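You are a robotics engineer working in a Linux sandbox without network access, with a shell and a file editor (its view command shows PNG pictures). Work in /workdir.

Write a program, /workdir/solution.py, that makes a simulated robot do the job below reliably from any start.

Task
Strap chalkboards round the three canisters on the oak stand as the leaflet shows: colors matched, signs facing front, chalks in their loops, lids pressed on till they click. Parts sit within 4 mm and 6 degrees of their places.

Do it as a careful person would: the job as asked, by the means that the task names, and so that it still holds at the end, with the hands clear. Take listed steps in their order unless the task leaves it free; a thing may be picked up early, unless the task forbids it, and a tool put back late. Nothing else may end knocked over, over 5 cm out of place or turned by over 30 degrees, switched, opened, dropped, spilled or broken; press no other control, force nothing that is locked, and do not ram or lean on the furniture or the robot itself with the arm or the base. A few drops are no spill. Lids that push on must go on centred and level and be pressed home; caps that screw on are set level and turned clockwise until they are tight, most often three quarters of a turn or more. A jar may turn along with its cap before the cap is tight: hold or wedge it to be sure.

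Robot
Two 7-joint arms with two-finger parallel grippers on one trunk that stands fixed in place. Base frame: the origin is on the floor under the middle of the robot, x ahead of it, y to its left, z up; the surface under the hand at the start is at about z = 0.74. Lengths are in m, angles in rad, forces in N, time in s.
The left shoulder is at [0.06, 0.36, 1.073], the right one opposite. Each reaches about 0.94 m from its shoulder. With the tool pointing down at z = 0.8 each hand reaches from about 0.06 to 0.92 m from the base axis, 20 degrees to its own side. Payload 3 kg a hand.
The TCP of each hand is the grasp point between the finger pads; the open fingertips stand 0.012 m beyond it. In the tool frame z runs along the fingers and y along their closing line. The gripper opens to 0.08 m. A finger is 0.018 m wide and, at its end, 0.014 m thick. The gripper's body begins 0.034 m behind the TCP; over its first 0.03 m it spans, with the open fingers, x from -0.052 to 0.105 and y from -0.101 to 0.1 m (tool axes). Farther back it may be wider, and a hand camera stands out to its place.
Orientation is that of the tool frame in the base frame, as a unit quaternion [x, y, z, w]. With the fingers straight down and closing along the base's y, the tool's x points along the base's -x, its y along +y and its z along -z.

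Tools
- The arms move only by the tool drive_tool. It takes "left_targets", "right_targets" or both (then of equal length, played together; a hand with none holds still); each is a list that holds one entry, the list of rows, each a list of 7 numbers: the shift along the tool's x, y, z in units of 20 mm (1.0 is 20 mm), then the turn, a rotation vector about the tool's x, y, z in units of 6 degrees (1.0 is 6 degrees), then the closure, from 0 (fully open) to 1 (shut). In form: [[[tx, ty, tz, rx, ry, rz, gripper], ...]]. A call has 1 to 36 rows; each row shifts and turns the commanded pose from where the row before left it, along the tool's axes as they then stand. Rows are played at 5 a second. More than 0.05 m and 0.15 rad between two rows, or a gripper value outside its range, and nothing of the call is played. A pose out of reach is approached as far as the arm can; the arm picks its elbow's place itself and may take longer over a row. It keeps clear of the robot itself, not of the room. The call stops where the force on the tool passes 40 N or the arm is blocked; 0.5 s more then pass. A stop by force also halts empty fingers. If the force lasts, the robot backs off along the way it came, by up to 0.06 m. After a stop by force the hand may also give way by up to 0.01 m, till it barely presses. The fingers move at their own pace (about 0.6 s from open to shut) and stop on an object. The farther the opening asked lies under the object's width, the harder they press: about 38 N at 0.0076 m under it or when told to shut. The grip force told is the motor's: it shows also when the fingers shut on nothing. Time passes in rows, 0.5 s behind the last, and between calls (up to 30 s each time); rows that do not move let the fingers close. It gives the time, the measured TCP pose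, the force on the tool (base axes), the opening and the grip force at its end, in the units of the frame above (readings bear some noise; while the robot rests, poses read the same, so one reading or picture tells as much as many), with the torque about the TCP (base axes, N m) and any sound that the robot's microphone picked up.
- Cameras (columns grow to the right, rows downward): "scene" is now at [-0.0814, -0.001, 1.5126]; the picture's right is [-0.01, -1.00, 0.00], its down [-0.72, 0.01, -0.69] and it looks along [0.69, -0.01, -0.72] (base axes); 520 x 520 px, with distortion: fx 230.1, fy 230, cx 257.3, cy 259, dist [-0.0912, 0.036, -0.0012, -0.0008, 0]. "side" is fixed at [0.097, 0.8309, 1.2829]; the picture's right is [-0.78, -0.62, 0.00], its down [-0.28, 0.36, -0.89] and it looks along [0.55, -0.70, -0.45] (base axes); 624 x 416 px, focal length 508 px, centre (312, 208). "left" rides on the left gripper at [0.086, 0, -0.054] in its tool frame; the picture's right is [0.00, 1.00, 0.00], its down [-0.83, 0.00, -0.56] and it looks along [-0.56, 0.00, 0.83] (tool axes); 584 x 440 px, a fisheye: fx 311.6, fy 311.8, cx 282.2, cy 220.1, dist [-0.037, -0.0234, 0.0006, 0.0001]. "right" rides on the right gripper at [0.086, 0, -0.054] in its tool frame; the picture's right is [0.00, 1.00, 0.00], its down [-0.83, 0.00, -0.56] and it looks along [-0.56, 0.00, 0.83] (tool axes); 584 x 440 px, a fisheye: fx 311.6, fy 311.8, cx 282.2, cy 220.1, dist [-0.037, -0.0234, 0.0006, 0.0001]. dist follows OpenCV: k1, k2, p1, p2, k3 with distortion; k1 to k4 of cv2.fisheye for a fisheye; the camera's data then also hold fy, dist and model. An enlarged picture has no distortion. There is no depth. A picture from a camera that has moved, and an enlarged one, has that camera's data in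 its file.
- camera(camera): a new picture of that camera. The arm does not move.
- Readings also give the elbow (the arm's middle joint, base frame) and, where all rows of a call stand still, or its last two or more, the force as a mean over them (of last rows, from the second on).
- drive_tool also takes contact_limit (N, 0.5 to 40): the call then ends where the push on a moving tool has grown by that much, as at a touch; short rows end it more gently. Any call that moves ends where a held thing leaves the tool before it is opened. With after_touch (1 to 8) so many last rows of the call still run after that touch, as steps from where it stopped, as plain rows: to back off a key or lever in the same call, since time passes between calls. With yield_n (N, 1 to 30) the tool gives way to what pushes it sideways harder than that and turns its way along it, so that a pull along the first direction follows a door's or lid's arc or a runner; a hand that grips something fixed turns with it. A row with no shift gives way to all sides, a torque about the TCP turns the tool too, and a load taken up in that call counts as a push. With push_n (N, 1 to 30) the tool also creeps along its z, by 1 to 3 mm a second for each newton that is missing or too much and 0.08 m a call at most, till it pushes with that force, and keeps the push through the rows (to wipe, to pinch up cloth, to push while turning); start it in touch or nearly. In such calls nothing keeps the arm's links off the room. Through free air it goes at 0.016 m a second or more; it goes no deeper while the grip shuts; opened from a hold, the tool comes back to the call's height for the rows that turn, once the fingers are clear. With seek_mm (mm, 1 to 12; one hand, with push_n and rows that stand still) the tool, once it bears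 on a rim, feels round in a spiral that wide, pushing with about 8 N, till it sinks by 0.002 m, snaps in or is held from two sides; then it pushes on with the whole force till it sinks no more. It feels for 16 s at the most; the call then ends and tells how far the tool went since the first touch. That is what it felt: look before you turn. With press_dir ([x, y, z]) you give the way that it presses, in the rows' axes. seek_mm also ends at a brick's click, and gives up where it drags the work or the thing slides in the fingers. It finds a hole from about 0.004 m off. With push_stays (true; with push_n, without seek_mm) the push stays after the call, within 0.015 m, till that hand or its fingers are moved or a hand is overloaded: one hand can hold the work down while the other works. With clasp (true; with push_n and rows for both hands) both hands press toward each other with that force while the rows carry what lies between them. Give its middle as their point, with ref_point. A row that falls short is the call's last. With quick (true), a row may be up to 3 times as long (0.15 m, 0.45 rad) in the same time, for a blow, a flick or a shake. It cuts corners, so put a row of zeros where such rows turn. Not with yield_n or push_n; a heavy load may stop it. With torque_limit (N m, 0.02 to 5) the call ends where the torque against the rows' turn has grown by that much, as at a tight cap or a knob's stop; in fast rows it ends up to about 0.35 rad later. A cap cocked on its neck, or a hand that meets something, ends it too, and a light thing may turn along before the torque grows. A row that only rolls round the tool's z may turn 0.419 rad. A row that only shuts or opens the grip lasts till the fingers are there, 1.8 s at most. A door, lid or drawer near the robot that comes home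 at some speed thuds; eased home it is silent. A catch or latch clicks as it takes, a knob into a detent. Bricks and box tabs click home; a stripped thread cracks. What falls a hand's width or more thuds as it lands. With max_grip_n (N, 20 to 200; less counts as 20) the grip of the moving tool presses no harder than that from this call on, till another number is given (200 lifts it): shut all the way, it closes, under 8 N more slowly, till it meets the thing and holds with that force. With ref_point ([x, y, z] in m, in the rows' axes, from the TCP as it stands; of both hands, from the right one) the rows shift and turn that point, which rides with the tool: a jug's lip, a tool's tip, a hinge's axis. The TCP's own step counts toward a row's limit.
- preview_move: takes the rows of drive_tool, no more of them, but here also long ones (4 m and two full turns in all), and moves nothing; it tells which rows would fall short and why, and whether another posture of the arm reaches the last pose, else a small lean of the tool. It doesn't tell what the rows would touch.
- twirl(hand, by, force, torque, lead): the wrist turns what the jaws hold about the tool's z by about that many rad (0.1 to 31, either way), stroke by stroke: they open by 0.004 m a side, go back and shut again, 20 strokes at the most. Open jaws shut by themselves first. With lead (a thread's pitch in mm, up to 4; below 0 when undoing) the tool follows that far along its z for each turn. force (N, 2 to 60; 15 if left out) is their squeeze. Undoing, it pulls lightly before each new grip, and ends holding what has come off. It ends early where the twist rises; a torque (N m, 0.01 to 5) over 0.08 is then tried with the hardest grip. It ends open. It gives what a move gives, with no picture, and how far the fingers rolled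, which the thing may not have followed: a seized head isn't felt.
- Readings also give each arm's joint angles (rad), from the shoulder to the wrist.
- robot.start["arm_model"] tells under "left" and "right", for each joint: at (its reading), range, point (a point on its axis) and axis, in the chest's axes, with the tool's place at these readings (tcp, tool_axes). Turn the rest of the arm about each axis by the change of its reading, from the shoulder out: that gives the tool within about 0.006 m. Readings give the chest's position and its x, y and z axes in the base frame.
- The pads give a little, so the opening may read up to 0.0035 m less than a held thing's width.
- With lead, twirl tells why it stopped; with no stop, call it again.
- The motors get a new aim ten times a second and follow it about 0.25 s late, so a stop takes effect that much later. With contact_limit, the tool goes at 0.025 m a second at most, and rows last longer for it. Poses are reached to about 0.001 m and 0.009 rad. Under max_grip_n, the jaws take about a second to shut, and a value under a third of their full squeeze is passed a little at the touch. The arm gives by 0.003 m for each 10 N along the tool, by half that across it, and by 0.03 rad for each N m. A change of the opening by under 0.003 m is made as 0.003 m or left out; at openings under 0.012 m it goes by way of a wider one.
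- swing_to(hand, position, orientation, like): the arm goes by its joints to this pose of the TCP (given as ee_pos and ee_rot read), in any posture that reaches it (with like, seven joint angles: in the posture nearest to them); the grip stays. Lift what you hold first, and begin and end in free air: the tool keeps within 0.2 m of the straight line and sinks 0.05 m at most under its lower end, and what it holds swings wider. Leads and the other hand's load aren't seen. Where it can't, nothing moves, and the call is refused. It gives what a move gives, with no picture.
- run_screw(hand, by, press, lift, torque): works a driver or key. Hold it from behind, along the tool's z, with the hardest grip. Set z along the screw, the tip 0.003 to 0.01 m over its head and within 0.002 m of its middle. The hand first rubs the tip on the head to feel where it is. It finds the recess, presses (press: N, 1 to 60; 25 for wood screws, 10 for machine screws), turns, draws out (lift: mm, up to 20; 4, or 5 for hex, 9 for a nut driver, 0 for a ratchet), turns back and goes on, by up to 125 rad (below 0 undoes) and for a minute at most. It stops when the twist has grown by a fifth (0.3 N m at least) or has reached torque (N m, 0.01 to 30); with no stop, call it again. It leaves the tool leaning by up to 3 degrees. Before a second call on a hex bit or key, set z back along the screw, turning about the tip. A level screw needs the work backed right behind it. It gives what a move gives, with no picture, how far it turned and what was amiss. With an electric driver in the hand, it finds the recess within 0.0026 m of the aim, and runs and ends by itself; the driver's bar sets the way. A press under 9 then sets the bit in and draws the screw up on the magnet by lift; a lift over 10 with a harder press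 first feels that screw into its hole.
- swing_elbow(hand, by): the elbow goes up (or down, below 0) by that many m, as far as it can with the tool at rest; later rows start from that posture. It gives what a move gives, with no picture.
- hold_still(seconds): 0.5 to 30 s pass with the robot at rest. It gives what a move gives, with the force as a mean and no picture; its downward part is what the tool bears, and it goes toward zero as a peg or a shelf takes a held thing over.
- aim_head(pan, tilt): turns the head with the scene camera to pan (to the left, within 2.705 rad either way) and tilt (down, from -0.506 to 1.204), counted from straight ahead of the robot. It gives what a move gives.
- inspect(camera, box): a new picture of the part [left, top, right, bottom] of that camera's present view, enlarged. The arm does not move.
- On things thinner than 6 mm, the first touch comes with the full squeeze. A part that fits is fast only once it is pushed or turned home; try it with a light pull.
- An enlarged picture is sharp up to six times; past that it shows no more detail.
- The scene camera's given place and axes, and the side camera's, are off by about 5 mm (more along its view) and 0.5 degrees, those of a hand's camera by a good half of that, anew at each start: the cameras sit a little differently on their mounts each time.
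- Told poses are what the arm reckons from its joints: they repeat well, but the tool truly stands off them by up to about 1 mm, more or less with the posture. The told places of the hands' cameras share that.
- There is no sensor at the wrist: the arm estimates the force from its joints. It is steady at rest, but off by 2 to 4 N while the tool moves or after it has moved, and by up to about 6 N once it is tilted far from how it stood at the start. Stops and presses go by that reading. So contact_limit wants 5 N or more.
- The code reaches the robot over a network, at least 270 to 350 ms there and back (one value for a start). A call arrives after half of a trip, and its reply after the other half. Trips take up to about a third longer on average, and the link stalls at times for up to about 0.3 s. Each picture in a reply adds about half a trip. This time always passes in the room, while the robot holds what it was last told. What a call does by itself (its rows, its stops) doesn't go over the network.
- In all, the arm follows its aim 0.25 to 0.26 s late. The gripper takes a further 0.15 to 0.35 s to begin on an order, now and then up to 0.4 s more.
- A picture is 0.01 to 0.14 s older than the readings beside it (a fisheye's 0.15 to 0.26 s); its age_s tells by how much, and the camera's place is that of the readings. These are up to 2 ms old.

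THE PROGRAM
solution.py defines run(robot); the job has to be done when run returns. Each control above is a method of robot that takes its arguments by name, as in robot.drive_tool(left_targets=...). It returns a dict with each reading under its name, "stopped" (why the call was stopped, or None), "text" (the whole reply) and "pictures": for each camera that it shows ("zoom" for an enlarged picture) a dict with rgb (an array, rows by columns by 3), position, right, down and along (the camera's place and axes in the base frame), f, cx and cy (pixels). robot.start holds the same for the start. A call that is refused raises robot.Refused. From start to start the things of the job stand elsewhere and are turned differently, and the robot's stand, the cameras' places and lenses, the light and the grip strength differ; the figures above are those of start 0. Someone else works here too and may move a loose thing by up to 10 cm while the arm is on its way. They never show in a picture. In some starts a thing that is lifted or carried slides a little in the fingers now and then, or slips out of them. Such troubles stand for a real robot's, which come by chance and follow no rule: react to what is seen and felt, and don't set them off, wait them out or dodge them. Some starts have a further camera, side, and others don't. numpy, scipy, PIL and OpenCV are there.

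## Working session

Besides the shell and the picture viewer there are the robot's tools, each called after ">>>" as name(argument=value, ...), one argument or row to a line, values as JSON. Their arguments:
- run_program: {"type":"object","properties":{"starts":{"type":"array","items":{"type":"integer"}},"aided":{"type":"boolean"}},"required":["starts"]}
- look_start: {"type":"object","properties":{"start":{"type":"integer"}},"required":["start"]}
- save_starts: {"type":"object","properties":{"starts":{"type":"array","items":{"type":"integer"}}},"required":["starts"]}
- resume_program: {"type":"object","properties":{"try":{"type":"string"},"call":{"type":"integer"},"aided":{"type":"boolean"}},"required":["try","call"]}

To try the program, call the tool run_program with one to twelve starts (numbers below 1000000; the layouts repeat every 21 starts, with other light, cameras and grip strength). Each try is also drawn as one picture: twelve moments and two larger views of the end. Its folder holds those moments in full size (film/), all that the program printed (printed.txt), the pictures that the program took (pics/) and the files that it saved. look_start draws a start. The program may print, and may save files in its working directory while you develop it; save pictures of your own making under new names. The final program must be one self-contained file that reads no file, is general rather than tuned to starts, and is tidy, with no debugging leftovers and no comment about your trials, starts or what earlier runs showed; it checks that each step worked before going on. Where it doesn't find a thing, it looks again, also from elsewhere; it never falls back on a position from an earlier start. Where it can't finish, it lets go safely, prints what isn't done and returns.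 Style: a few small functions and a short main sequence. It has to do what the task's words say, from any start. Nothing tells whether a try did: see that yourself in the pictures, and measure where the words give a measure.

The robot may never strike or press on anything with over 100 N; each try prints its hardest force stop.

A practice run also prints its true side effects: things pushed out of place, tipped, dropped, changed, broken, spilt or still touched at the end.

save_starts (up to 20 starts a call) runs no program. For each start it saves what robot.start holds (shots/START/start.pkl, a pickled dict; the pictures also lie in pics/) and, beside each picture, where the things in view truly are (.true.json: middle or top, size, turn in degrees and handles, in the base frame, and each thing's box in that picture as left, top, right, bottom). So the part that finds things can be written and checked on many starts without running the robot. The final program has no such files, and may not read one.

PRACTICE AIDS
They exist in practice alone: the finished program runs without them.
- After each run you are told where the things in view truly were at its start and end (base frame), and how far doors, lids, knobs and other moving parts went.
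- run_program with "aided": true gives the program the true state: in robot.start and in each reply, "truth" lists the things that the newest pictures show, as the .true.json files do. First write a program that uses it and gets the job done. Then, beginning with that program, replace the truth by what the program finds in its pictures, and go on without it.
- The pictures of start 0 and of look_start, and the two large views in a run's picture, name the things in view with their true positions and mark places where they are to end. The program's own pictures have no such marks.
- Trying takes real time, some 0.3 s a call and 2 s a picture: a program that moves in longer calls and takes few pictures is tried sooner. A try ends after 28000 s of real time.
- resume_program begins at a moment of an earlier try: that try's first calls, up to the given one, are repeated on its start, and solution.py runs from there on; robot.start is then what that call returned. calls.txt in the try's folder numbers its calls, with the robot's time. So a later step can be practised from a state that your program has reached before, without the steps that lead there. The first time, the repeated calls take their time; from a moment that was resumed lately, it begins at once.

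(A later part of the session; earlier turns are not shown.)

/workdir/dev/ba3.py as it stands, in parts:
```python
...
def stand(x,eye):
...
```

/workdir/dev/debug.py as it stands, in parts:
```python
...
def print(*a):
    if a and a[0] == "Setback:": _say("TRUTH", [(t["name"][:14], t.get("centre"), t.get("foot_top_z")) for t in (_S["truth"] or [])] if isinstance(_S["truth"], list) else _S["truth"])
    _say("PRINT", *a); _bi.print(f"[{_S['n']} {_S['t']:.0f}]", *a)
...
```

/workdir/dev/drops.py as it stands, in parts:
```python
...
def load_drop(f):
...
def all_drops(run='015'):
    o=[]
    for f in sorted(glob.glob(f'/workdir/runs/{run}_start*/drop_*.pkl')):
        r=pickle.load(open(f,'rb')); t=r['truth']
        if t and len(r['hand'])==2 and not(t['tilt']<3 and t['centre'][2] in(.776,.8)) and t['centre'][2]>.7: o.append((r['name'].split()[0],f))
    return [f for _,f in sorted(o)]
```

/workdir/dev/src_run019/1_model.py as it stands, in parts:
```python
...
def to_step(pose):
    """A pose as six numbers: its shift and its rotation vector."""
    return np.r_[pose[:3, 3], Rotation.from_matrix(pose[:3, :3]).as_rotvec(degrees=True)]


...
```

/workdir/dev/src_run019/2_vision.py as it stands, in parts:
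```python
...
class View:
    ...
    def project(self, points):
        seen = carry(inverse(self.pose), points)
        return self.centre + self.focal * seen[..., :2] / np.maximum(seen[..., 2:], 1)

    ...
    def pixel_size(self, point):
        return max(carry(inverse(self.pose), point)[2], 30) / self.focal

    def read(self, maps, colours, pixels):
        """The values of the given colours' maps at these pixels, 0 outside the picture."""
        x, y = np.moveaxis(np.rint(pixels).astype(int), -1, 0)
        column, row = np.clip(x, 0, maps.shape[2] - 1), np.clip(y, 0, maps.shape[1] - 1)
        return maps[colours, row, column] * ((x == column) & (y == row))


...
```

```bash
cd /workdir; cat src/6_job.py
```

```text
# ---------------------------------------------------------------- moving parts

def holding(arm, grasp):
    return grasp.width - min(4, grasp.width - 1.2) < arm.gap < grasp.width + 3


def look_at(arm, part, pose=None):
    pose = part.pose if pose is None else pose
    return arm.look(carry(pose, part.middle), min(part.radius + 12, 130))


def feel_toward(arm, goal, within):
    """Moves slowly to a pose and makes sure of arriving; tells whether the way was free."""
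    for _ in range(4):
        if arm.move(goal, step=5, contact_limit=7):
            return False
        if np.abs(to_step(inverse(goal) @ arm.tcp)).max() < within:
            break
    return True


def pick(cell, part, plan):
    """Measures the part from close by and takes it; gives its pose in the hand."""
    arm, grasp, views = plan.arm, plan.grasp, []
    part.pose, arm.opening = plan.start, grasp.width + JAW_ROOM
    run_up = shift(*RUN_UP * part.way_out(part.pose))
    if part.kind is BOARD:
        edge_on = turn(z=bearing(part.pose[:2, 0]) + 90) @ DOWN @ turn(y=-10)
        views.append(look_from(cell, arm, part.pose[:3, 3], edge_on, 170, 60))
        arm.go(shift(z=34) @ run_up @ part.pose @ grasp.pose)
    else:
        cell.travel(arm, shift(z=34) @ run_up @ part.pose @ grasp.pose)
    views.append(look_at(arm, part))
    if not measure(cell, part, views, (4, 4, 0.7, 1.5, 1.5, 6) if part.kind.support else RESTING):
        raise Setback(f"the {part.name} is not where it was seen")
    tcp = part.pose @ grasp.pose
    arm.go(run_up @ tcp, within=0.8)
    if not feel_toward(arm, tcp, 1.5) and distance(arm.tcp, tcp) > 3:
        raise Setback(f"the fingers met something above the {part.name}")
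    x, _, z, _, pivot, _ = to_step(inverse(arm.tcp) @ tcp)
    arm.grip(0)
    if not holding(arm, grasp):
        raise Setback(f"the fingers did not get the {part.name}")
    part.inserted = False
    if part.taken_from is None:
        part.taken_from = part.pose
    return from_step([x, 0, z, 0, pivot, 0]) @ inverse(grasp.pose)


def measure_in_hand(cell, arm, part, hold):
    """The part's pose in the hand. It may have slid down or pivoted between the fingers, which is believed only if
    the picture fits that clearly better."""
    view, best, best_hold = look_at(arm, part, arm.tcp @ hold), 0, hold
    guesses = [(0, 0, 0, (0.6, 0.8, 0.6, 0.7, 1.2, 0.6)), *((slide, 0, 0.06, (0.6, 0.8, 3, 0.7, 1.2, 0.6)) for slide in (2, 6, 10)),
               *((slide, pivot, 0.2, (3, 0.8, 3, 0.7, 6, 0.6)) for slide, pivot in product((0, 5, 10), (0, 8, -8, 16, -16, 26, -26)))]
    for slide, pivot, doubt, slack in guesses:
        if best < 0.85 - doubt:
            part.pose = shift(z=-slide) @ arm.tcp @ turn(y=pivot) @ hold
            share = refine(cell, part, [view], slack, arm.tcp)
            if share - doubt > best:
                best, best_hold = share - doubt, inverse(arm.tcp) @ part.pose
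    return best_hold


def lower(arm, tcp, entry):
    """Slides the held part down into its place; tells whether it got all the way."""
    if feel_toward(arm, shift(z=entry + 4) @ tcp, 0.45):
        arm.move(shift(z=-1.5) @ tcp, step=2, contact_limit=6)
    return arm.tcp[2, 3] < tcp[2, 3] + 3


def press(arm):
    """Presses a lid down, harder and harder, until it clicks."""
    for force in (21, 27, 33, 40):
        if not arm.clicked:
            arm.move(shift(z=-40) @ arm.aim, step=1.2, contact_limit=force)
    return arm.clicked


def measure_host(cell, arm, host, goal):
    view = arm.look(goal[:3, 3], 130) if host is cell.stand else look_at(arm, host)
    return measure(cell, host, [view], (4, 4, 1, 0.6, 0.6, 3))


def square_up(arm, strap):
    """Turns a strap that has come to face aside back to the front, by the part that is held in it."""
    angle = bearing(strap.error()[:2, 0])
    if abs(angle) > 2:
        back = strap.pose @ turn(z=-angle) @ inverse(strap.pose)
        if feel_toward(arm, back @ arm.aim, 0.8):
            strap.pose = back @ strap.pose


def place(cell, part, plan, host, hold):
    """Measures the held part and its host from one standpoint and sets the one on the other, or on the table.
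    If it catches, it is tried again, and then a little to each side. Tells whether it went in."""
    arm, goal, kind = plan.arm, plan.goal, part.kind
    entry, seat = kind.entry * bool(host or kind.support and slant(goal) < 10), inverse(host.pose) @ goal if host else None
    for attempt, nudge in enumerate(((0, 0), (0, 0), (1.6, 0), (-1.6, 0), (0, 1), (0, -1))):
        hover = hover_over(part, goal) @ inverse(hold)
        if attempt:
            arm.go(shift(z=max(hover[2, 3] - arm.aim[2, 3], 0)) @ arm.aim, hover, step=8)
        else:
            cell.bring(arm, hover, part, hold)
        if not holding(arm, plan.grasp):
            raise Setback(f"the {part.name} slipped out of the fingers")
        hold = measure_in_hand(cell, arm, part, hold)
        if host:
            if not measure_host(cell, arm, host, goal):
                return False
            goal = host.pose @ seat
        arm.clicked, tcp = False, goal @ inverse(hold)
        tcp[:2, 3] += tcp[:2, :2] @ nudge
        if lower(arm, tcp, entry) and (kind is not LID or not host or press(arm)):
            if host and host.kind is STRAP:
                square_up(arm, host)
            part.pose = shift(z=-kind.drop) @ host.pose @ seat if host else goal
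            return True
    return False


def let_go(arm, part, grasp):
    way = part.way_out(arm.tcp @ inverse(grasp.pose))
    arm.grip(grasp.width + JAW_ROOM)
    arm.go(*(shift(*offset) @ arm.aim for offset in (5 * way, RUN_UP * way, RUN_UP * way + [0, 0, 30])), step=15)


def accept(part):
    """Counts a part as placed if it was put into its place and has just been seen there."""
    if part.inserted and part.pose is not None:
        if part.round:
            part.pose = min((part.pose @ symmetry for symmetry in part.symmetries), key=slant)
            part.pose = part.pose @ turn(z=-bearing(part.error()[:2, 0]))
        offset = np.linalg.norm(carry(part.error(), part.middle) - part.middle)
        part.mark(offset < 3.5 and slant(part.error()) < 5 and abs(bearing(part.error()[:2, 0])) < 4)
    return part.placed


def lift_and_place(cell, part, plan, host, hold):
    """Tells whether the part is down at its goal; a setback is passed on only when the hand is empty."""
    try:
        plan.arm.go(shift(z=5) @ plan.arm.aim, shift(z=45) @ plan.arm.aim, step=12)
        return place(cell, part, plan, host, hold)
    except Setback as setback:
        if not holding(plan.arm, plan.grasp):
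            raise
        print("Setback:", setback)
        return False


def move_part(cell, part, plan, host):
    """Takes a part and sets it down as planned; if that fails, it is put back."""
    try:
        hold = pick(cell, part, plan)
        back = plan._replace(goal=part.pose)
        if not lift_and_place(cell, part, plan, host, hold):
            lift_and_place(cell, part, back, None, hold)
            raise Setback(f"the {part.name} would not go into its place")
    except Setback:
        part.failures.append(plan)
        raise
    finally:
        part.left_at = plan.arm.tcp[:3, 3]
        let_go(plan.arm, part, plan.grasp)
    part.inserted = bool(host) and host is part.host
    if host:
        seat = inverse(host.pose) @ part.pose
        measure_host(cell, plan.arm, host, part.pose)
        part.pose = host.pose @ seat
    if measure(cell, part, [look_at(plan.arm, part)], (2, 2, 1.5, 2, 2, 3)) and (accept(part) or not part.inserted):
        part.left_at = None


def ready_twins(cell, part):
    return [twin for twin in cell.twins(part) if twin.pose is not None and twin.left_at is None]


def choose_twin(cell, part, goal):
    """Of several parts that are alike, the one that is easiest to bring to the goal becomes this part."""
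    twins = ready_twins(cell, part)
    other = min(twins, key=lambda twin: plan_move(cell, twin, twin.pose, goal).cost) if len(twins) > 1 else twins[0]
    part.pose, part.taken_from, other.pose, other.taken_from = other.pose, other.taken_from, part.pose, part.taken_from


def advance(cell, part):
    """Looks the table over and makes the next move that brings the part to its place; tells whether it is there."""
    survey(cell)
    if part.left_at is not None or not ready_twins(cell, part):
        hunt(cell, part)
    if part is cell.stand:
        part.placed = part.pose[0, 1] > 0.7
    if accept(part):
        return True
    if part is cell.stand:
        plan, host = plan_turn(cell, part), None
    else:
        goal = shift(z=part.kind.drop) @ part.host.pose @ part.seat
        if part.left_at is None:
            choose_twin(cell, part, goal)
        plan, host = plan_part(cell, part, goal)
    if plan.arm is None:
        raise Standstill(f"no hand can take the {part.name} to its place")
    move_part(cell, part, plan, host)
    return part.placed


def persist(robot, action, tries):
    """Repeats an action until it tells of success."""
    for attempt in range(tries):
        try:
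            if action(attempt):
                return True
        except (Setback, robot.Refused) as setback:
            print("Setback:", setback)
            if isinstance(setback, Standstill):
                break
    return False


def do_step(robot, cell, parts):
    """Goes round the parts of one step several times, since one that can't be had may be free once the others are placed."""
    for part in 3 * parts:
        if not part.placed and (part.host is None or part.host.placed):
            persist(robot, lambda _: advance(cell, part), 5)


def run(robot):
    cell = Cell(robot)
    if persist(robot, lambda attempt: calibrate(cell, attempt), 6):
        for _, parts in groupby(cell.parts, key=lambda part: part.kind.name):
            do_step(robot, cell, list(parts))
    persist(robot, lambda _: cell.park() or True, 3)
    left = [part.name for part in cell.parts if not part.placed]
    print("Not done: " + ", ".join(left) if left else "The set is complete.")
```

```bash
cd /workdir; cat dev/build.sh; dev/build.sh; wc solution.py; ls runs/019_start51 | head -30; cat dev/sum.py; cat dev/debug.py
```

```text
#!/bin/sh
# build.sh            -> final program;  build.sh debug [extra.py] -> with logging
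cd /workdir; cat src/[1-9]_*.py > solution.py
[ "$1" = debug ] && cat dev/debug.py $2 >> solution.py
python3 -m pyflakes solution.py 2>/dev/null; python3 -c "import solution" && wc -l solution.py
1305 solution.py
 1305  8460 64791 solution.py
calls.txt
film
film.png
fits.pkl
hunt_321.pkl
hunt_419.pkl
hunt_481.pkl
hunt_498.pkl
log.txt
pics
printed.txt
solution.py
v
# sum.py RUNS... : per run one line of anything unusual, and the final true errors in the stand's frame
import sys,re,ast,numpy as np
for run in sys.argv[1:]:
    o=[]; cur=''; worst=0; fin=''
    for l in open(run+'/log.txt'):
        n=l[1:l.index(' ',4 if l[1]==' ' else 1)].strip() if l[0]=='[' else ''; l=l[l.find(']')+1:].strip()
        if l.startswith('PLAN'):
            m=re.match(r'PLAN_PART (\w+) ?\(?(\w?)',l); cur=f'{m[1][:6]}-{m[2]}'
        elif l.startswith('MISFIT'):
            if 'False' in l: o.append(f'{n} {cur} MISFIT '+re.sub(' +',' ',l.split('False')[1]))
            else: worst=max(worst,float(l.split()[3]))
        elif l.startswith('LOWER False'): o.append(f'{n} {cur} CATCH%.0f'%float(re.findall(r'[-\d.]+',l.split('off')[1])[2]))
        elif l.startswith('MEAS'):
            v=np.array(re.search(r'\[(.*)\]',l)[1].split(),float)
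            if abs(v[[0,2]]).max()>3 or abs(v[3:]).max()>4: o.append(f'{n} {cur} SLID'+str(v[[0,2,4]].round().tolist()).replace(' ','').replace('.0',''))
        elif l.startswith('PRINT') and 'complete' not in l: o.append(f'{n} {cur} !!'+('SLIP' if 'left the tool' in l else l[6:].replace('Setback: the ','')[:70]))
        elif 'STOP' in l and 'passed its limit' in l or 'blocked' in l: o.append(f'{n} {cur} FORCE')
        elif l.startswith('FINAL') and len(l)>10:
            T=ast.literal_eval(l[6:]); st=[t for t in T if 'stand' in t[0]][0]; a=np.radians(st[2]); R=np.array([[np.cos(a),np.sin(a)],[-np.sin(a),np.cos(a)]])
            nominal={'canister':(0,-4,795),'strap':(8.5,-8.4,811),'chalkboard':(0,-56.3,820),'lid':(0,-4,851),'chalk':(52.6,-4,836)}; e={}
            for name,c,yaw,tilt in T:
                k=name.split()[-1]
                if k in nominal:
                    p=R@(np.subtract(c[:2],st[1][:2])*1e3)-nominal[k][:2]; xs=[{'green':-116,'pink':0,'blue':116}[name.split()[0]]] if name.split()[0] in('green','pink','blue') else (-116,0,116)
                    d=min(np.linalg.norm([p[0]-x,p[1],c[2]*1e3-nominal[k][2]]) for x in xs); an=abs((yaw-st[2]+180)%360-180) if k in('strap','chalkboard') else 0
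                    e[k]=np.maximum(e.get(k,0),[d,an,tilt or 0])
            fin=f'{len(T)} seen; '+' '.join('%s %.1f/%d/%d'%(k[:2]+k[-1],*v) for k,v in e.items())
    print(run.split('/')[-1],'worst %.1f'%worst,fin); 
    if o: print('    ',' | '.join(o))


# ======== development only: logging
import time as _time, pickle as _pickle, traceback as _tb, os as _os, builtins as _bi
np.set_printoptions(precision=2, suppress=True, linewidth=200)
_LOG = open("log.txt", "w"); _S = {"t": 0, "n": 0, "k": 0, "truth": {}, "cpu": 0}
def _say(*a):
    _bi.print(f"[{_S['n']:3d} {_S['t']:6.1f}]", *a, file=_LOG); _LOG.flush()
def print(*a):
    if a and a[0] == "Setback:": _say("TRUTH", [(t["name"][:14], t.get("centre"), t.get("foot_top_z")) for t in (_S["truth"] or [])] if isinstance(_S["truth"], list) else _S["truth"])
    _say("PRINT", *a); _bi.print(f"[{_S['n']} {_S['t']:.0f}]", *a)
class _Robot:
    def __init__(s, r): s._r = r; s.start = r.start; s.Refused = r.Refused
    def __getattr__(s, name):
        def call(**kw):
            try: r = getattr(s._r, name)(**kw)
            except s.Refused as e: _say("PRINT REFUSED", name, e); raise
            _S["n"] += 1; _S["t"] = r.get("t", _S["t"])
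            if r.get("truth"): _S["truth"] = r["truth"]
            if name == "drive_tool":
                h = "left" if "left_targets" in kw else "right"
                extra = [l for l in r["text"].split("\n") if l and not l.startswith(("left", "right", "chest", "head", "t:", "stop"))]
                _say("   drive", h[0], len(kw[h + "_targets"][0]), np.array(r[h + "_ee_pos"]) * 1e3, "F", np.array(r[h + "_contact_force"]), "gap %.1f" % (r[h + "_finger_gap"] * 1e3), np.array(r[h + "_joint angles"]).round(1) if len(kw[h + "_targets"][0]) > 9 and "contact_limit" not in kw else "",
                     {k: v for k, v in kw.items() if "targets" not in k} or "", "STOP " + str(r["stopped"])[11:75] if r["stopped"] else "", extra or "")
            if name == "swing_to": _say("   SWING", kw["hand"], np.array(r[kw["hand"] + "_ee_pos"]) * 1e3, np.array(r[kw["hand"] + "_joint angles"]).round(1), np.array(kw["like"]).round(1), r["stopped"] or "")
            return r
        return call
_vinit = View.__init__
def _view_init(s, picture, camera, foreground=()):
    _vinit(s, picture, camera, foreground); s.rgb = picture["rgb"]; s.n = _S["n"]
    s.raw = {k: v for k, v in picture.items()}
    _os.makedirs("v", exist_ok=True); cv2.imwrite(f"v/{s.n}.png", s.rgb[..., ::-1])
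View.__init__ = _view_init
_fit = fit
def fit(sg, frame, slack, mount_slack=(0,) * 6, reach=8, **kw):
    p0 = sg[0][0].pose; m0 = sg[0][1].camera.mount
    share = _fit(sg, frame, slack, mount_slack, reach, **kw)
    p, v = sg[0][:2]; head = v.camera.name == "scene"; _S["k"] += 1
    rec = dict(k=_S["k"], kind=p.kind.name, colour=p.colour, name=p.name, before=p0, after=p.pose, frame=frame, slack=slack, reach=reach, share=share, mount=m0, cam=v.camera.name, white=v.camera.white,
               views=[(x[1].n, {k: a for k, a in x[1].raw.items() if k != "rgb"}, [([tuple(s) for s in so], po) for so, po in x[2]]) for x in sg])
    if not head and slack != (8, 8, 12, 10, 10, 10):
        with open("fits.pkl", "ab") as f: _pickle.dump(rec, f)
        _say(f" fit#{_S['k']}", p.name, v.camera.name, [x[1].n for x in sg], "share %.2f" % share, "moved", to_step(inverse(frame) @ p.pose @ inverse(p0) @ frame), "at", to_step(p.pose))
    if any(mount_slack): _say(" mount", v.camera.name, to_step(v.camera.mount), "share %.2f" % share)
    return share
def _wrap(name, after=None):
    f = globals()[name]
    def g(*a, **kw):
        t = _time.process_time(); r = f(*a, **kw)
        _say(name.upper(), *[x.name for x in a if isinstance(x, Part)], *(after(r, *a) if after else ()), "cpu %.1f" % (_time.process_time() - t)); return r
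    globals()[name] = g
_wrap("survey", lambda r, c: [" ".join("%s:%s" % (p.name[:2] + p.name[-6:-1].split("(")[-1][:1], "None" if p.pose is None else "%.0f,%.0f,%.0f" % tuple(to_step(p.pose)[[0, 1, 5]])) for p in c.parts if not p.placed or p is c.stand)])
_wrap("find", lambda r, c, p, *a: [r, None if p.pose is None else to_step(p.pose)])
_wrap("find_fallen", lambda r, c, p, v, pt, g: ["%.2f" % r.share, "at", pt, None if r.pose is None else (carry(r.pose, p.middle), "tilt %.0f" % slant(r.pose))])
def _state(cell):
    return dict(level=cell.level, cams=[(c.mount, c.white) for c in (cell.head, *(a.camera for a in cell.arms))],
                parts={p.name: (p.local, p.taken_from, p.inserted, p.placed) for p in cell.parts})
def _hunted(r, c, p):
    _pickle.dump(dict(name=p.name, state=_state(c), head=[], hand=[], side="left"), open(f"hunt_{_S['n']}.pkl", "wb"))
    return [carry(p.pose, p.middle), "tilt %.0f az %.0f" % (slant(p.pose), bearing(p.pose[:2, 2]))]
_wrap("hunt", _hunted)
_wrap("plan_part", lambda r, c, p, g: ["cost %.1f" % r[0].cost, r[0].arm and r[0].arm.side, r[0].grasp and (r[0].grasp.width, round(np.degrees(np.arcsin(r[0].grasp.pose[2, 0])))), "on", r[1] and r[1].name, "goal", to_step(r[0].goal)])
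_wrap("plan_turn", lambda r, c, p: ["cost %.1f" % r.cost, r.arm and r.arm.side, r.arm and to_step(r.goal)])
_wrap("lower", lambda r, arm, tcp, e: [r, "off", to_step(shift(*arm.tcp[:3, 3]) @ inverse(shift(*tcp[:3, 3])))[:3]])
_wrap("measure_in_hand", lambda r, c, arm, p, h: ["change", to_step(r @ inverse(h))])
_accept = accept
def accept(p):
    r = _accept(p)
    if p.inserted and p.pose is not None: _say("MISFIT", p.name, "%.2f" % np.linalg.norm(carry(p.error(), p.middle) - p.middle), r, to_step(p.error()))
    return r
_persist = persist
def persist(robot, action, tries): return _persist(robot, action, min(tries, globals().get("_TRIES", 99)))
_run = run
def run(robot):
    _R = _Robot(robot)
    try: _run(_R)
    except Exception: print(_tb.format_exc())
    _say("FINAL", [(t["name"], t["centre"], t["yaw"], t.get("tilt")) for t in _R.camera(camera="scene").get("truth", [])])
    _say("END cpu", _time.process_time())
```

>>> run_program(
  starts=[100,101,102,103],
)

```text
start 100: the program ran to its end; ended at 828 s after 445 calls; force stops 0; side effects: none; picture: runs/020_start100/film.png
truly, at the start (base frame, m): oak stand middle [0.811, -0.085, 0.758], turned -93.0 degrees; green enamel canister middle [0.705, 0.201, 0.785], turned -87.0 degrees; leather strap middle [0.823, -0.363, 0.749], turned -86.0 degrees; green bordered chalkboard middle [0.611, -0.136, 0.8], turned -95.0 degrees; yellow chalk middle [0.574, -0.273, 0.776], turned -83.0 degrees; pink enamel canister middle [0.914, 0.178, 0.785], turned -100.0 degrees; leather strap middle [0.688, -0.365, 0.749], turned -93.0 degrees; pink bordered chalkboard middle [0.628, 0.074, 0.8], turned -95.0 degrees; yellow chalk middle [0.579, -0.313, 0.776], turned -83.0 degrees;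 blue enamel canister middle [0.597, 0.213, 0.785], turned -91.0 degrees; leather strap middle [0.714, -0.53, 0.749], turned -73.0 degrees; blue bordered chalkboard middle [0.62, -0.031, 0.8], turned -95.0 degrees; yellow chalk middle [0.583, -0.353, 0.776], turned -83.0 degrees; green knobbed lid middle [0.81, 0.327, 0.758], turned 0.0 degrees; pink knobbed lid middle [0.587, 0.339, 0.758], turned 22.0 degrees; blue knobbed lid middle [0.702, 0.344, 0.758], turned -3.0 degrees
truly, at the end (base frame, m): oak stand middle [0.811, -0.085, 0.758], turned -93.0 degrees; green enamel canister middle [0.815, 0.03, 0.795], turned -103.0 degrees; leather strap middle [0.811, 0.022, 0.811], turned -94.0 degrees; green bordered chalkboard middle [0.763, 0.034, 0.82], turned -94.0 degrees; yellow chalk middle [0.799, -0.253, 0.836], turned -79.0 degrees; pink enamel canister middle [0.808, -0.086, 0.795], turned -113.0 degrees; leather strap middle [0.803, -0.093, 0.811], turned -94.0 degrees; pink bordered chalkboard middle [0.755, -0.082, 0.82], turned -94.0 degrees; yellow chalk middle [0.811, -0.023, 0.836], turned -107.0 degrees; blue enamel canister middle [0.8, -0.201, 0.795], turned -149.0 degrees; leather strap middle [0.797, -0.208, 0.811], turned -93.0 degrees; blue bordered chalkboard middle [0.748, -0.198, 0.82], turned -93.0 degrees; yellow chalk middle [0.804, -0.138, 0.836], turned -91.0 degrees; green knobbed lid middle [0.815, 0.03, 0.851], turned -84.0 degrees; pink knobbed lid middle [0.808, -0.086, 0.851], turned -143.0 degrees; blue knobbed lid middle [0.8, -0.201, 0.851], turned -91.0 degrees
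The set is complete.

start 101: the program ran to its end; ended at 895 s after 471 calls; force stops 0; side effects: none; picture: runs/020_start101/film.png
truly, at the start (base frame, m): oak stand middle [0.752, -0.135, 0.758], turned 73.0 degrees; green enamel canister middle [0.695, 0.126, 0.785], turned -85.0 degrees; leather strap middle [0.841, -0.41, 0.749], turned -106.0 degrees; green bordered chalkboard middle [0.568, -0.197, 0.8], turned -85.0 degrees; yellow chalk middle [0.574, -0.343, 0.776], turned -89.0 degrees; pink enamel canister middle [0.92, 0.148, 0.785], turned -109.0 degrees; leather strap middle [0.7, -0.413, 0.749], turned -96.0 degrees; pink bordered chalkboard middle [0.551, 0.012, 0.8], turned -85.0 degrees; yellow chalk middle [0.575, -0.383, 0.776], turned -89.0 degrees; blue enamel canister middle [0.563, 0.138, 0.785], turned -94.0 degrees; leather strap middle [0.626, -0.57, 0.749], turned -90.0 degrees; blue bordered chalkboard middle [0.559, -0.092, 0.8], turned -85.0 degrees; yellow chalk middle [0.576, -0.423, 0.776], turned -89.0 degrees; green knobbed lid middle [0.819, 0.274, 0.758], turned 16.0 degrees; pink knobbed lid middle [0.583, 0.297, 0.758], turned -13.0 degrees; blue knobbed lid middle [0.711, 0.29, 0.758], turned 178.0 degrees
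truly, at the end (base frame, m): oak stand middle [0.753, -0.133, 0.758], turned -90.0 degrees; green enamel canister middle [0.749, -0.018, 0.795], turned -124.0 degrees; leather strap middle [0.746, -0.258, 0.811], turned -91.0 degrees; green bordered chalkboard middle [0.697, -0.018, 0.82], turned -90.0 degrees; yellow chalk middle [0.749, -0.07, 0.836], turned -61.0 degrees; pink enamel canister middle [0.75, -0.133, 0.795], turned -171.0 degrees; leather strap middle [0.746, -0.025, 0.811], turned -90.0 degrees; pink bordered chalkboard middle [0.697, -0.134, 0.82], turned -90.0 degrees; yellow chalk middle [0.75, -0.187, 0.836], turned -73.0 degrees; blue enamel canister middle [0.75, -0.249, 0.795], turned -124.0 degrees; leather strap middle [0.746, -0.142, 0.811], turned -90.0 degrees; blue bordered chalkboard middle [0.698, -0.248, 0.82], turned -91.0 degrees; yellow chalk middle [0.749, -0.302, 0.836], turned -86.0 degrees; green knobbed lid middle [0.749, -0.018, 0.851], turned 0.0 degrees; pink knobbed lid middle [0.75, -0.133, 0.851], turned -172.0 degrees; blue knobbed lid middle [0.75, -0.249, 0.851], turned 127.0 degrees
Setback: the canister (pink) is not where it was seen
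The set is complete.

start 102: the program ran to its end; ended at 761 s after 415 calls; force stops 0; side effects: none; picture: runs/020_start102/film.png
truly, at the start (base frame, m): oak stand middle [0.748, 0.036, 0.758], turned -87.0 degrees; green enamel canister middle [0.705, 0.298, 0.785], turned -98.0 degrees; leather strap middle [0.892, -0.259, 0.749], turned -100.0 degrees; green bordered chalkboard middle [0.613, -0.055, 0.8], turned -90.0 degrees; yellow chalk middle [0.551, -0.168, 0.776], turned -86.0 degrees; pink enamel canister middle [0.835, 0.309, 0.785], turned -83.0 degrees; leather strap middle [0.712, -0.253, 0.749], turned -91.0 degrees; pink bordered chalkboard middle [0.613, 0.155, 0.8], turned -90.0 degrees; yellow chalk middle [0.554, -0.207, 0.776], turned -86.0 degrees; blue enamel canister middle [0.568, 0.279, 0.785], turned -85.0 degrees; leather strap middle [0.607, -0.426, 0.749], turned -111.0 degrees; blue bordered chalkboard middle [0.613, 0.05, 0.8], turned -90.0 degrees; yellow chalk middle [0.557, -0.247, 0.776], turned -86.0 degrees; green knobbed lid middle [0.814, 0.457, 0.758], turned -14.0 degrees; pink knobbed lid middle [0.58, 0.446, 0.758], turned 0.0 degrees; blue knobbed lid middle [0.693, 0.438, 0.758], turned 0.0 degrees
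truly, at the end (base frame, m): oak stand middle [0.749, 0.036, 0.758], turned -87.0 degrees; green enamel canister middle [0.74, 0.152, 0.795], turned -100.0 degrees; leather strap middle [0.749, -0.088, 0.811], turned -87.0 degrees; green bordered chalkboard middle [0.688, 0.148, 0.82], turned -86.0 degrees; yellow chalk middle [0.745, 0.1, 0.836], turned -7.0 degrees; pink enamel canister middle [0.746, 0.035, 0.795], turned -143.0 degrees; leather strap middle [0.743, 0.027, 0.811], turned -87.0 degrees; pink bordered chalkboard middle [0.694, 0.031, 0.82], turned -87.0 degrees; yellow chalk middle [0.756, -0.133, 0.836], turned -77.0 degrees; blue enamel canister middle [0.752, -0.08, 0.795], turned -117.0 degrees; leather strap middle [0.737, 0.144, 0.811], turned -86.0 degrees; blue bordered chalkboard middle [0.7, -0.083, 0.82], turned -87.0 degrees; yellow chalk middle [0.75, -0.018, 0.836], turned -76.0 degrees; green knobbed lid middle [0.74, 0.152, 0.851], turned 8.0 degrees; pink knobbed lid middle [0.746, 0.035, 0.851], turned -75.0 degrees; blue knobbed lid middle [0.752, -0.08, 0.851], turned -160.0 degrees
The set is complete.

start 103: the program ran to its end; ended at 871 s after 463 calls; force stops 0; side effects: none; picture: runs/020_start103/film.png
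truly, at the start (base frame, m): oak stand middle [0.728, -0.132, 0.758], turned -89.0 degrees; green enamel canister middle [0.711, 0.144, 0.785], turned -97.0 degrees; leather strap middle [0.911, -0.407, 0.749], turned -59.0 degrees; green bordered chalkboard middle [0.609, -0.185, 0.8], turned -80.0 degrees; yellow chalk middle [0.582, -0.297, 0.776], turned -93.0 degrees; pink enamel canister middle [0.828, 0.13, 0.785], turned -90.0 degrees; leather strap middle [0.706, -0.467, 0.749], turned -97.0 degrees; pink bordered chalkboard middle [0.573, 0.022, 0.8], turned -80.0 degrees; yellow chalk middle [0.58, -0.337, 0.776], turned -93.0 degrees; blue enamel canister middle [0.571, 0.143, 0.785], turned -86.0 degrees; leather strap middle [0.594, -0.517, 0.749], turned -93.0 degrees; blue bordered chalkboard middle [0.591, -0.082, 0.8], turned -80.0 degrees; yellow chalk middle [0.577, -0.377, 0.776], turned -93.0 degrees; green knobbed lid middle [0.838, 0.268, 0.758], turned -55.0 degrees; pink knobbed lid middle [0.579, 0.282, 0.758], turned 19.0 degrees; blue knobbed lid middle [0.708, 0.269, 0.758], turned 10.0 degrees
truly, at the end (base frame, m): oak stand middle [0.728, -0.132, 0.758], turned -89.0 degrees; green enamel canister middle [0.721, -0.016, 0.795], turned -39.0 degrees; leather strap middle [0.723, -0.255, 0.811], turned -89.0 degrees; green bordered chalkboard middle [0.669, -0.018, 0.82], turned -88.0 degrees; yellow chalk middle [0.727, -0.186, 0.836], turned -78.0 degrees; pink enamel canister middle [0.725, -0.132, 0.795], turned -160.0 degrees; leather strap middle [0.718, -0.024, 0.811], turned -88.0 degrees; pink bordered chalkboard middle [0.673, -0.134, 0.82], turned -89.0 degrees; yellow chalk middle [0.723, -0.069, 0.836], turned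 -79.0 degrees; blue enamel canister middle [0.727, -0.247, 0.795], turned -118.0 degrees; leather strap middle [0.722, -0.141, 0.811], turned -89.0 degrees; blue bordered chalkboard middle [0.674, -0.249, 0.82], turned -89.0 degrees; yellow chalk middle [0.728, -0.299, 0.836], turned -92.0 degrees; green knobbed lid middle [0.721, -0.016, 0.851], turned -115.0 degrees; pink knobbed lid middle [0.725, -0.132, 0.851], turned -137.0 degrees; blue knobbed lid middle [0.727, -0.247, 0.851], turned -67.0 degrees
Setback: the canister (green) is not where it was seen
The set is complete.
```

```bash
cd /workdir; cp solution.py dev/solution_run020_final.py
cat dev/drops.py dev/drop.py dev/drops2.py; cat dev/sheet.py; ls runs | tr '\n' ' '
```

```text
exec(open('/workdir/dev/heads.py').read())
def mkview(raw,cam,fg=()):
    v=View(raw,cam,fg); v.rgb=raw['rgb']; return v
def load_drop(f):
    r=pickle.load(open(f,'rb')); s=r['state']; cams=[]
    for (m,w),n in zip(s['cams'],('scene','left','right')):
        c=Cam(); c.mount,c.white,c.name=m,w,n; cams.append(c)
    c=offline(cams[0],[]); c.level=s['level']; c.views=[mkview(v,cams[0]) for v in r['head']]
    for a,k in zip(c.arms,cams[1:]): a.camera=k
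    for p in c.parts: p.local,p.taken_from,p.inserted,p.placed=s['parts'][p.name]
    part=[p for p in c.parts if p.name==r['name']][0]
    hand=[mkview(raw,cams[1 if r['side']=='left' else 2],[(PALM+finger_solids(gap),tcp)]) for raw,tcp,gap in r['hand']]
    return c,part,hand,r
def all_drops(run='015'):
    o=[]
    for f in sorted(glob.glob(f'/workdir/runs/{run}_start*/drop_*.pkl')):
        r=pickle.load(open(f,'rb')); t=r['truth']
        if t and len(r['hand'])==2 and not(t['tilt']<3 and t['centre'][2] in(.776,.8)) and t['centre'][2]>.7: o.append((r['name'].split()[0],f))
    return [f for _,f in sorted(o)]

# ---- development only: artificial drops, with a record of how the part lies afterwards
import random as _random
_TRIES = globals().get("_TRIES", 5)
_CHANCE = globals().get("_CHANCE", {"chalkboard": 1, "chalk": 1, "lid": 0.5, "strap": 0.35, "canister": 0.35})
_D = {"arm": None, "done": set(), "fell": None, "skip": set()}
_getattr = _Robot.__getattr__
def _patched(s, name):
    call = _getattr(s, name)
    if name != "drive_tool" or not _D["arm"]: return call
    def drop(**kw):
        key = _D["arm"].side + "_targets"; rows = kw[key][0]; _D["arm"], k = None, min(_D["rng"].randint(2, 9), len(rows) - 2)
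        rows = rows[:k + 3]
        for r in rows[k:]: r[6] = max(0, 1 - (_D["gap"] + 14) / 80)
        r = call(**{key: [rows]}); r["stopped"] = "the held thing left the tool (made)"; return r
    return drop
_Robot.__getattr__ = _patched
_bring = Cell.bring
def _bring_drop(cell, arm, goal, part, hold):
    _D.setdefault("rng", _random.Random(int(cell.stand.pose[0, 3] * 1e4)))
    if part.name not in _D["done"] and _D["rng"].random() < _CHANCE.get(part.kind.name, 0):
        _D.update(arm=arm, gap=arm.gap, fell=(part, arm))
    _D["done"].add(part.name)
    try: _bring(cell, arm, goal, part, hold)
    finally:
        if _D["fell"]: arm.grip(0)
Cell.bring = _bring_drop
_move_part = move_part
def move_part(cell, part, plan, host):
    try: _move_part(cell, part, plan, host)
    finally:
        if _D["fell"]:
            arm, where, _D["fell"] = plan.arm, plan.arm.tcp[:3, 3].copy(), None
            near = lambda T: sorted([t for t in T if t["name"].endswith(part.kind.name)], key=lambda t: np.linalg.norm(np.array(t["centre"][:2]) * 1e3 - where[:2]))
            mine = lambda T: [t for t in near(T) if (part.kind.colour is not None or COLOUR_NAMES[part.colour] in t["name"]) and not any(
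                p is not part and p.kind is part.kind and p.pose is not None and np.linalg.norm(carry(p.pose, p.middle) - np.array(t["centre"]) * 1e3) < 12 for p in cell.parts)]
            T = mine(arm.robot.camera(camera=arm.side).get("truth", [])); n0 = _S["n"]
            photograph_table(cell); T = T or mine(arm.robot.camera(camera="scene").get("truth", []))
            t = T[0] if T else None
            _say("DROPPED", part.name, where, t and {k: t.get(k) for k in ("centre", "yaw", "tilt", "foot_top_z")}, "stand", to_step(cell.stand.pose)[[0, 1, 5]])
# cases(run) -> recorded falls with the hunt's own views: (cell, part, views, record)
exec(open('/workdir/dev/drops.py').read())
def cases(pattern):
    for run in sorted(glob.glob('/workdir/runs/'+pattern)):
        log=open(run+'/log.txt').read().split('\n')
        for f in sorted(glob.glob(run+'/drop_*.pkl'),key=lambda f:int(f.split('_')[-1][:-4])):
            c,p,_,r=load_drop(f); t=r['truth']
            if not t or t['centre'][2]<.7: continue
            ctr=np.array(t['centre'])*1e3; best=None
            for l in log:
                m=re.match(r'\[ *(\d+) .*FIND_FALLEN '+re.escape(p.name)+r' \w+ at \[(.*?)\]',l)
                if m and int(m[1])>r['call'] and np.linalg.norm(np.array(m[2].split(),float)[:2]-ctr[:2])<50: best=int(m[1]); break
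            if best is None: continue
            ns=sorted(int(g.split('/')[-1][:-4]) for g in glob.glob(run+'/v/*.png')); zs=sorted(glob.glob(run+'/pics/*_zoom.json'),key=lambda g:int(g.split('/')[-1].split('_')[0]))
            fs=[z for n,z in zip(ns,zs) if n<=best][-2:]
            arm=min(c.arms,key=lambda a:np.linalg.norm(ctr-a.shoulder))
            yield f,c,p,[view(g,arm.camera) for g in fs],r
import sys,glob
from PIL import Image, ImageDraw
cols=int(sys.argv[1]); sz=int(sys.argv[2]); fs=sys.argv[3:]
rows=(len(fs)+cols-1)//cols
W=Image.new('RGB',(sz*cols,sz*rows))
for i,f in enumerate(fs):
    im=Image.open(f).convert('RGB'); k=sz/max(im.size); im=im.resize((int(im.size[0]*k),int(im.size[1]*k)),Image.LANCZOS)
    ImageDraw.Draw(im).text((3,3),f.split('/')[-1][:-4],fill=(255,255,0))
    W.paste(im,(sz*(i%cols),sz*(i//cols)))
W.save('/tmp/a.png')
002_start0 003_start0 004_start17 005_start0 006_start12 006_start6 007_start6 008_start12 008_start3 009_start12 009_start3 010_start12 010_start3 011_start12 011_start3 012_start0 012_start1 012_start13 012_start17 012_start2 012_start20 012_start4 012_start5 012_start6 012_start7 012_start8 012_start9 013_start17 014_start10 014_start11 014_start14 014_start15 014_start16 014_start17 014_start18 014_start19 014_start22 014_start3 014_start38 014_start5 015_start1 015_start12 015_start14 015_start15 015_start16 015_start17 015_start18 015_start2 015_start20 015_start4 015_start7 015_start9 016_start0 017_start0 018_start24 018_start25 018_start33 018_start35 019_start40 019_start41 019_start42 019_start43 019_start44 019_start45 019_start46 019_start47 019_start48 019_start49 019_start50 019_start51 020_start100 020_start101 020_start102 020_start103 
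```

```bash
cd /workdir; cat dev/heads.py; cat > /tmp/b1.py <<'E'
exec(open('/workdir/dev/drops.py').read())
fs=all_drops()
ims=[]
for i in range(15,27):
    c,p,hand,r=load_drop(fs[i]); t=r['truth']; ctr=np.array(t['centre'])*1e3
    print(i,r['name'],t['centre'],t['yaw'],t['tilt'],'stand',to_step(c.stand.pose)[[0,1,5]].round())
    v=hand[0]; px=v.project(ctr); s=int(70/v.pixel_size(ctr))
    im=cv2.getRectSubPix(v.rgb,(2*s,2*s),tuple(map(float,px))); ims.append(cv2.resize(im,(330,330),interpolation=cv2.INTER_CUBIC))
cv2.imwrite('/tmp/a.png',np.vstack([np.hstack(ims[k:k+4]) for k in (0,4,8)])[...,::-1])
E
OMP_NUM_THREADS=1 python3 /tmp/b1.py
```

```text
# heads(run) -> list of triples of head views (calibrated mount), offline Cell
import sys; sys.path.insert(0,"/workdir/dev")
import sys,re,ast,glob,json,time,pickle
exec(''.join(open(f).read() for f in sorted(glob.glob('/workdir/src/[1-9]*.py'))))
np.set_printoptions(precision=2,suppress=True,linewidth=200)
exec(open('/workdir/dev/off.py').read().split('\n',3)[3])
def fake_arm(side):
    a=Arm.__new__(Arm); a.side=side; a.sign=1 if side=='left' else -1; a.shoulder=np.array([60,360*a.sign,1073.]); a.eye=shift(86,0,-54)@turn(y=-34)@turn(z=90); return a
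def heads(run):
    log=open(run+'/log.txt').read(); m=re.findall(r'mount scene \[(.*?)\]',log)
    cam=Cam(); cam.name='scene'
    if m: cam.mount=from_step(np.array(m[-1].split(),float))
    cam.white=palest(cv2.imread(sorted(glob.glob(run+'/pics/*_scene.png'))[1])[...,::-1])
    fs=[f for f in sorted(glob.glob(run+'/pics/*_zoom.json'),key=lambda f:int(f.split('/')[-1].split('_')[0])) if json.load(open(f))['position'][2]>1.4]
    return cam,[fs[i:i+3] for i in range(0,len(fs)-2,3)]
def view(f,cam):
    p=json.load(open(f)); p['rgb']=cv2.imread(f[:-4]+'png')[...,::-1].copy(); v=View(p,cam); v.rgb=p['rgb']; return v
def offline(cam,fs):
    c=Cell.__new__(Cell); c.parts=canister_set(); c.stand=c.parts[0]; c.level=740.; c.arms=[fake_arm('left'),fake_arm('right')]; c.head=cam
    c.views=[view(f,cam) for f in fs]; return c
def final(run):
    return ast.literal_eval([l for l in open(run+'/log.txt') if 'FINAL' in l][0].split('FINAL')[1].strip())
15 chalkboard (pink) [0.709, 0.16, 0.754] 51.0 101 stand [802.  19. -97.]
16 chalkboard (blue) [0.667, -0.116, 0.753] -39.0 100 stand [802.  19. -97.]
17 chalkboard (blue) [0.583, -0.141, 0.745] -101.0 90 stand [725. -31. -90.]
18 chalkboard (blue) [0.622, -0.088, 0.789] -89.0 7 stand [ 741. -311.  -80.]
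19 chalkboard (blue) [0.712, -0.056, 0.764] -72.0 90 stand [754. -95. -89.]
20 chalkboard (blue) [0.723, -0.105, 0.749] -82.0 74 stand [811. -84. -93.]
21 chalkboard (pink) [0.612, 0.012, 0.746] -81.0 102 stand [ 752. -137.  -90.]
22 chalkboard (blue) [0.676, -0.176, 0.752] -88.0 69 stand [ 752. -137.  -90.]
23 chalkboard (green) [0.645, 0.052, 0.788] -88.0 7 stand [748.  35. -87.]
24 chalkboard (pink) [0.688, 0.001, 0.751] -96.0 72 stand [776. -72. -89.]
25 chalkboard (blue) [0.624, -0.08, 0.755] -92.0 73 stand [776. -72. -89.]
26 chalkboard (blue) [0.609, -0.096, 0.756] -133.0 87 stand [ 690. -141.  -85.]
```

View /tmp/a.png

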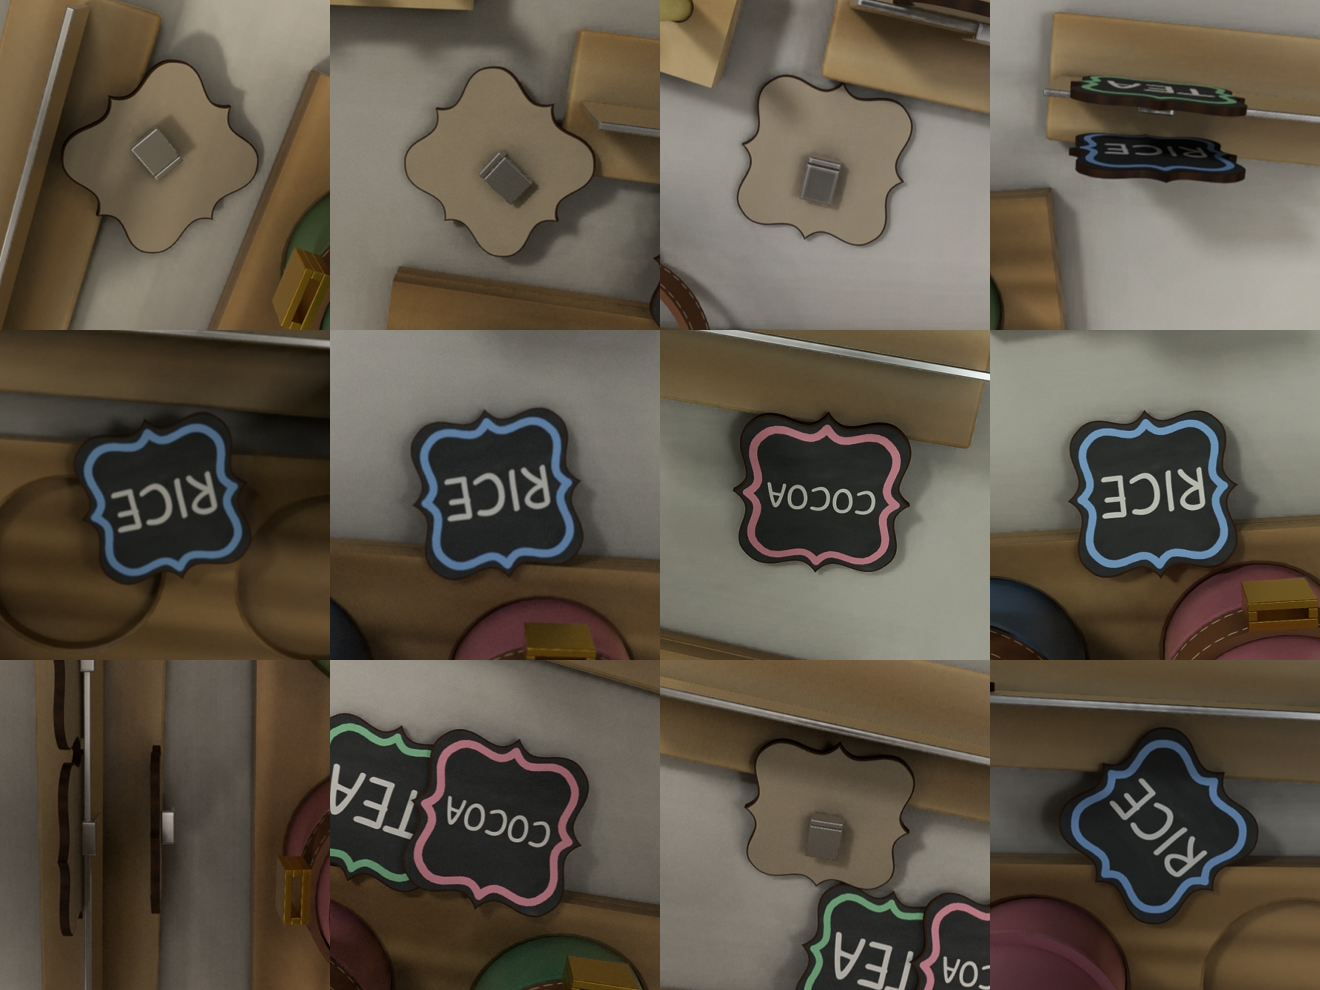

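```bash
cd /workdir; cat dev/slips.sh; for r in runs/01[249]_start*; do grep -n "left the tool\|slipped out" $r/log.txt | grep -v PRINT | sed "s|^|$(basename $r) |" | cut -c1-130; done
```

```text
#!/bin/sh
for r in "$@"; do grep -v "fit#\|TRUTH" $r/log.txt | awk -v r=$r '{a[NR]=$0} /drive.*held thing left/{print "== " r; for(i=NR-2;i<=NR;i++) print a[i]; f=1} f&&/FIND|PRINT Setback: the [a-z]* \(.*not found/{print; f=0} f&&/PLAN_PART/{print "(confirmed in place)"; f=0}' | sed "s/   */ /g; s/\[ /[/g; s/ cpu.*//; s/F \[[^]]*\]//" | cut -c1-150; done
012_start0 105:[ 73  187.7]    drive l 22 [881.3 275.  937.1] F [-0.4  0.4  0.1] gap 0.0 [-0.   0.8  0.2  1.3 -0.1  0.6 -0.1]  STO
012_start1 450:[362  782.6]    drive l 27 [737.  282.8 912.6] F [-1.6  1.5  0.3] gap 0.0 [ 0.7  0.6 -0.6  1.9  1.1  0.5 -1.2]  STO
012_start6 315:[260  568.9]    drive l 23 [732.6 320.3 897.7] F [-0.9  0.8  0.3] gap 0.0 [ 0.2  0.5 -0.1  1.9  0.2  0.6 -0.2]  STO
012_start6 357:[298  643.1]    drive l 5 [537.8 344.1 809.3] F [ 0.2 -0.9 -0.3] gap 0.0   STOP row 5 (left hand): the held thing l
012_start8 182:[146  313.9]    drive r 17 [ 632.  -508.3  866.3] F [ 0.9 -1.5  0.6] gap 0.0 [-0.2  0.4 -0.1  2.1  0.1  0.7  1.4]  
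014_start10 322:[274  520.7]    drive l 21 [791.3 403.9 896.3] F [-0.4 -0.6 -0.2] gap 0.0 [-0.1  0.7  0.1  1.6  0.   0.7 -0.5]  ST
014_start16 190:[152  299.6]    drive r 5 [ 731.  -571.5  800.2] F [0.2 0.1 0.3] gap 0.0   STOP row 5 (right hand): the held thing
014_start16 282:[239  459.1]    drive l 12 [686.3 -40.7 899.2] F [ 0.1 -0.7 -0.8] gap 0.0 [ 0.5  0.8  0.1  1.3 -0.1  1.  -1. ]  ST
014_start3 191:[153  295.9]    drive r 5 [ 490.9 -440.3  799.8] F [-0.6 -0.1 -1.6] gap 0.0   STOP row 5 (right hand): the held thi
019_start40 222:[178  370.5]    drive r 5 [ 860.9 -426.4  800. ] F [0.4 0.7 0.1] gap 0.0   STOP row 5 (right hand): the held thing
019_start40 257:[207  462.6]    drive r 5 [ 860.  -424.1  799.2] F [ 0.8  0.7 -2.1] gap 0.0   STOP row 5 (right hand): the held th
019_start44 123:[ 83  202.9]    drive l 5 [741.8  98.4 868.5] F [ 1.   1.6 -1.7] gap 0.0   STOP row 5 (left hand): the held thing 
019_start45 225:[182  368.3]    drive r 5 [ 775.9 -281.1  801.6] F [-0.6  0.  -2.2] gap 0.0   STOP row 5 (right hand): the held th
019_start45 473:[386  797.0]    drive l 5 [674.4 387.9 816. ] F [ 0.9 -0.4  0.6] gap 0.0   STOP row 5 (left hand): the held thing 
019_start47 415:[342  656.0]    drive l 11 [596.  181.3 804.7] F [-0.2  2.   0.1] gap 0.0 [ 0.2  0.5  0.1  2.1 -0.1  0.5 -0.7]  ST
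019_start47 447:[371  719.0]    drive r 5 [625.9 219.6 816.3] F [0.3 0.9 0.9] gap 0.0   STOP row 5 (right hand): the held thing le
019_start51 379:[300  595.9]    drive l 27 [541.7 268.9 909.3] F [-1.5 -0.6 -0.5] gap 0.0 [ 0.3  0.1 -0.   2.3 -0.1  0.8 -0.6]  ST
019_start51 495:[398  790.3]    drive r 18 [ 626.  -156.7  926.2] F [0.3 0.3 0.2] gap 0.0 [ 0.2  0.3  0.2  2.  -0.1  0.8 -0.6]  ST
```

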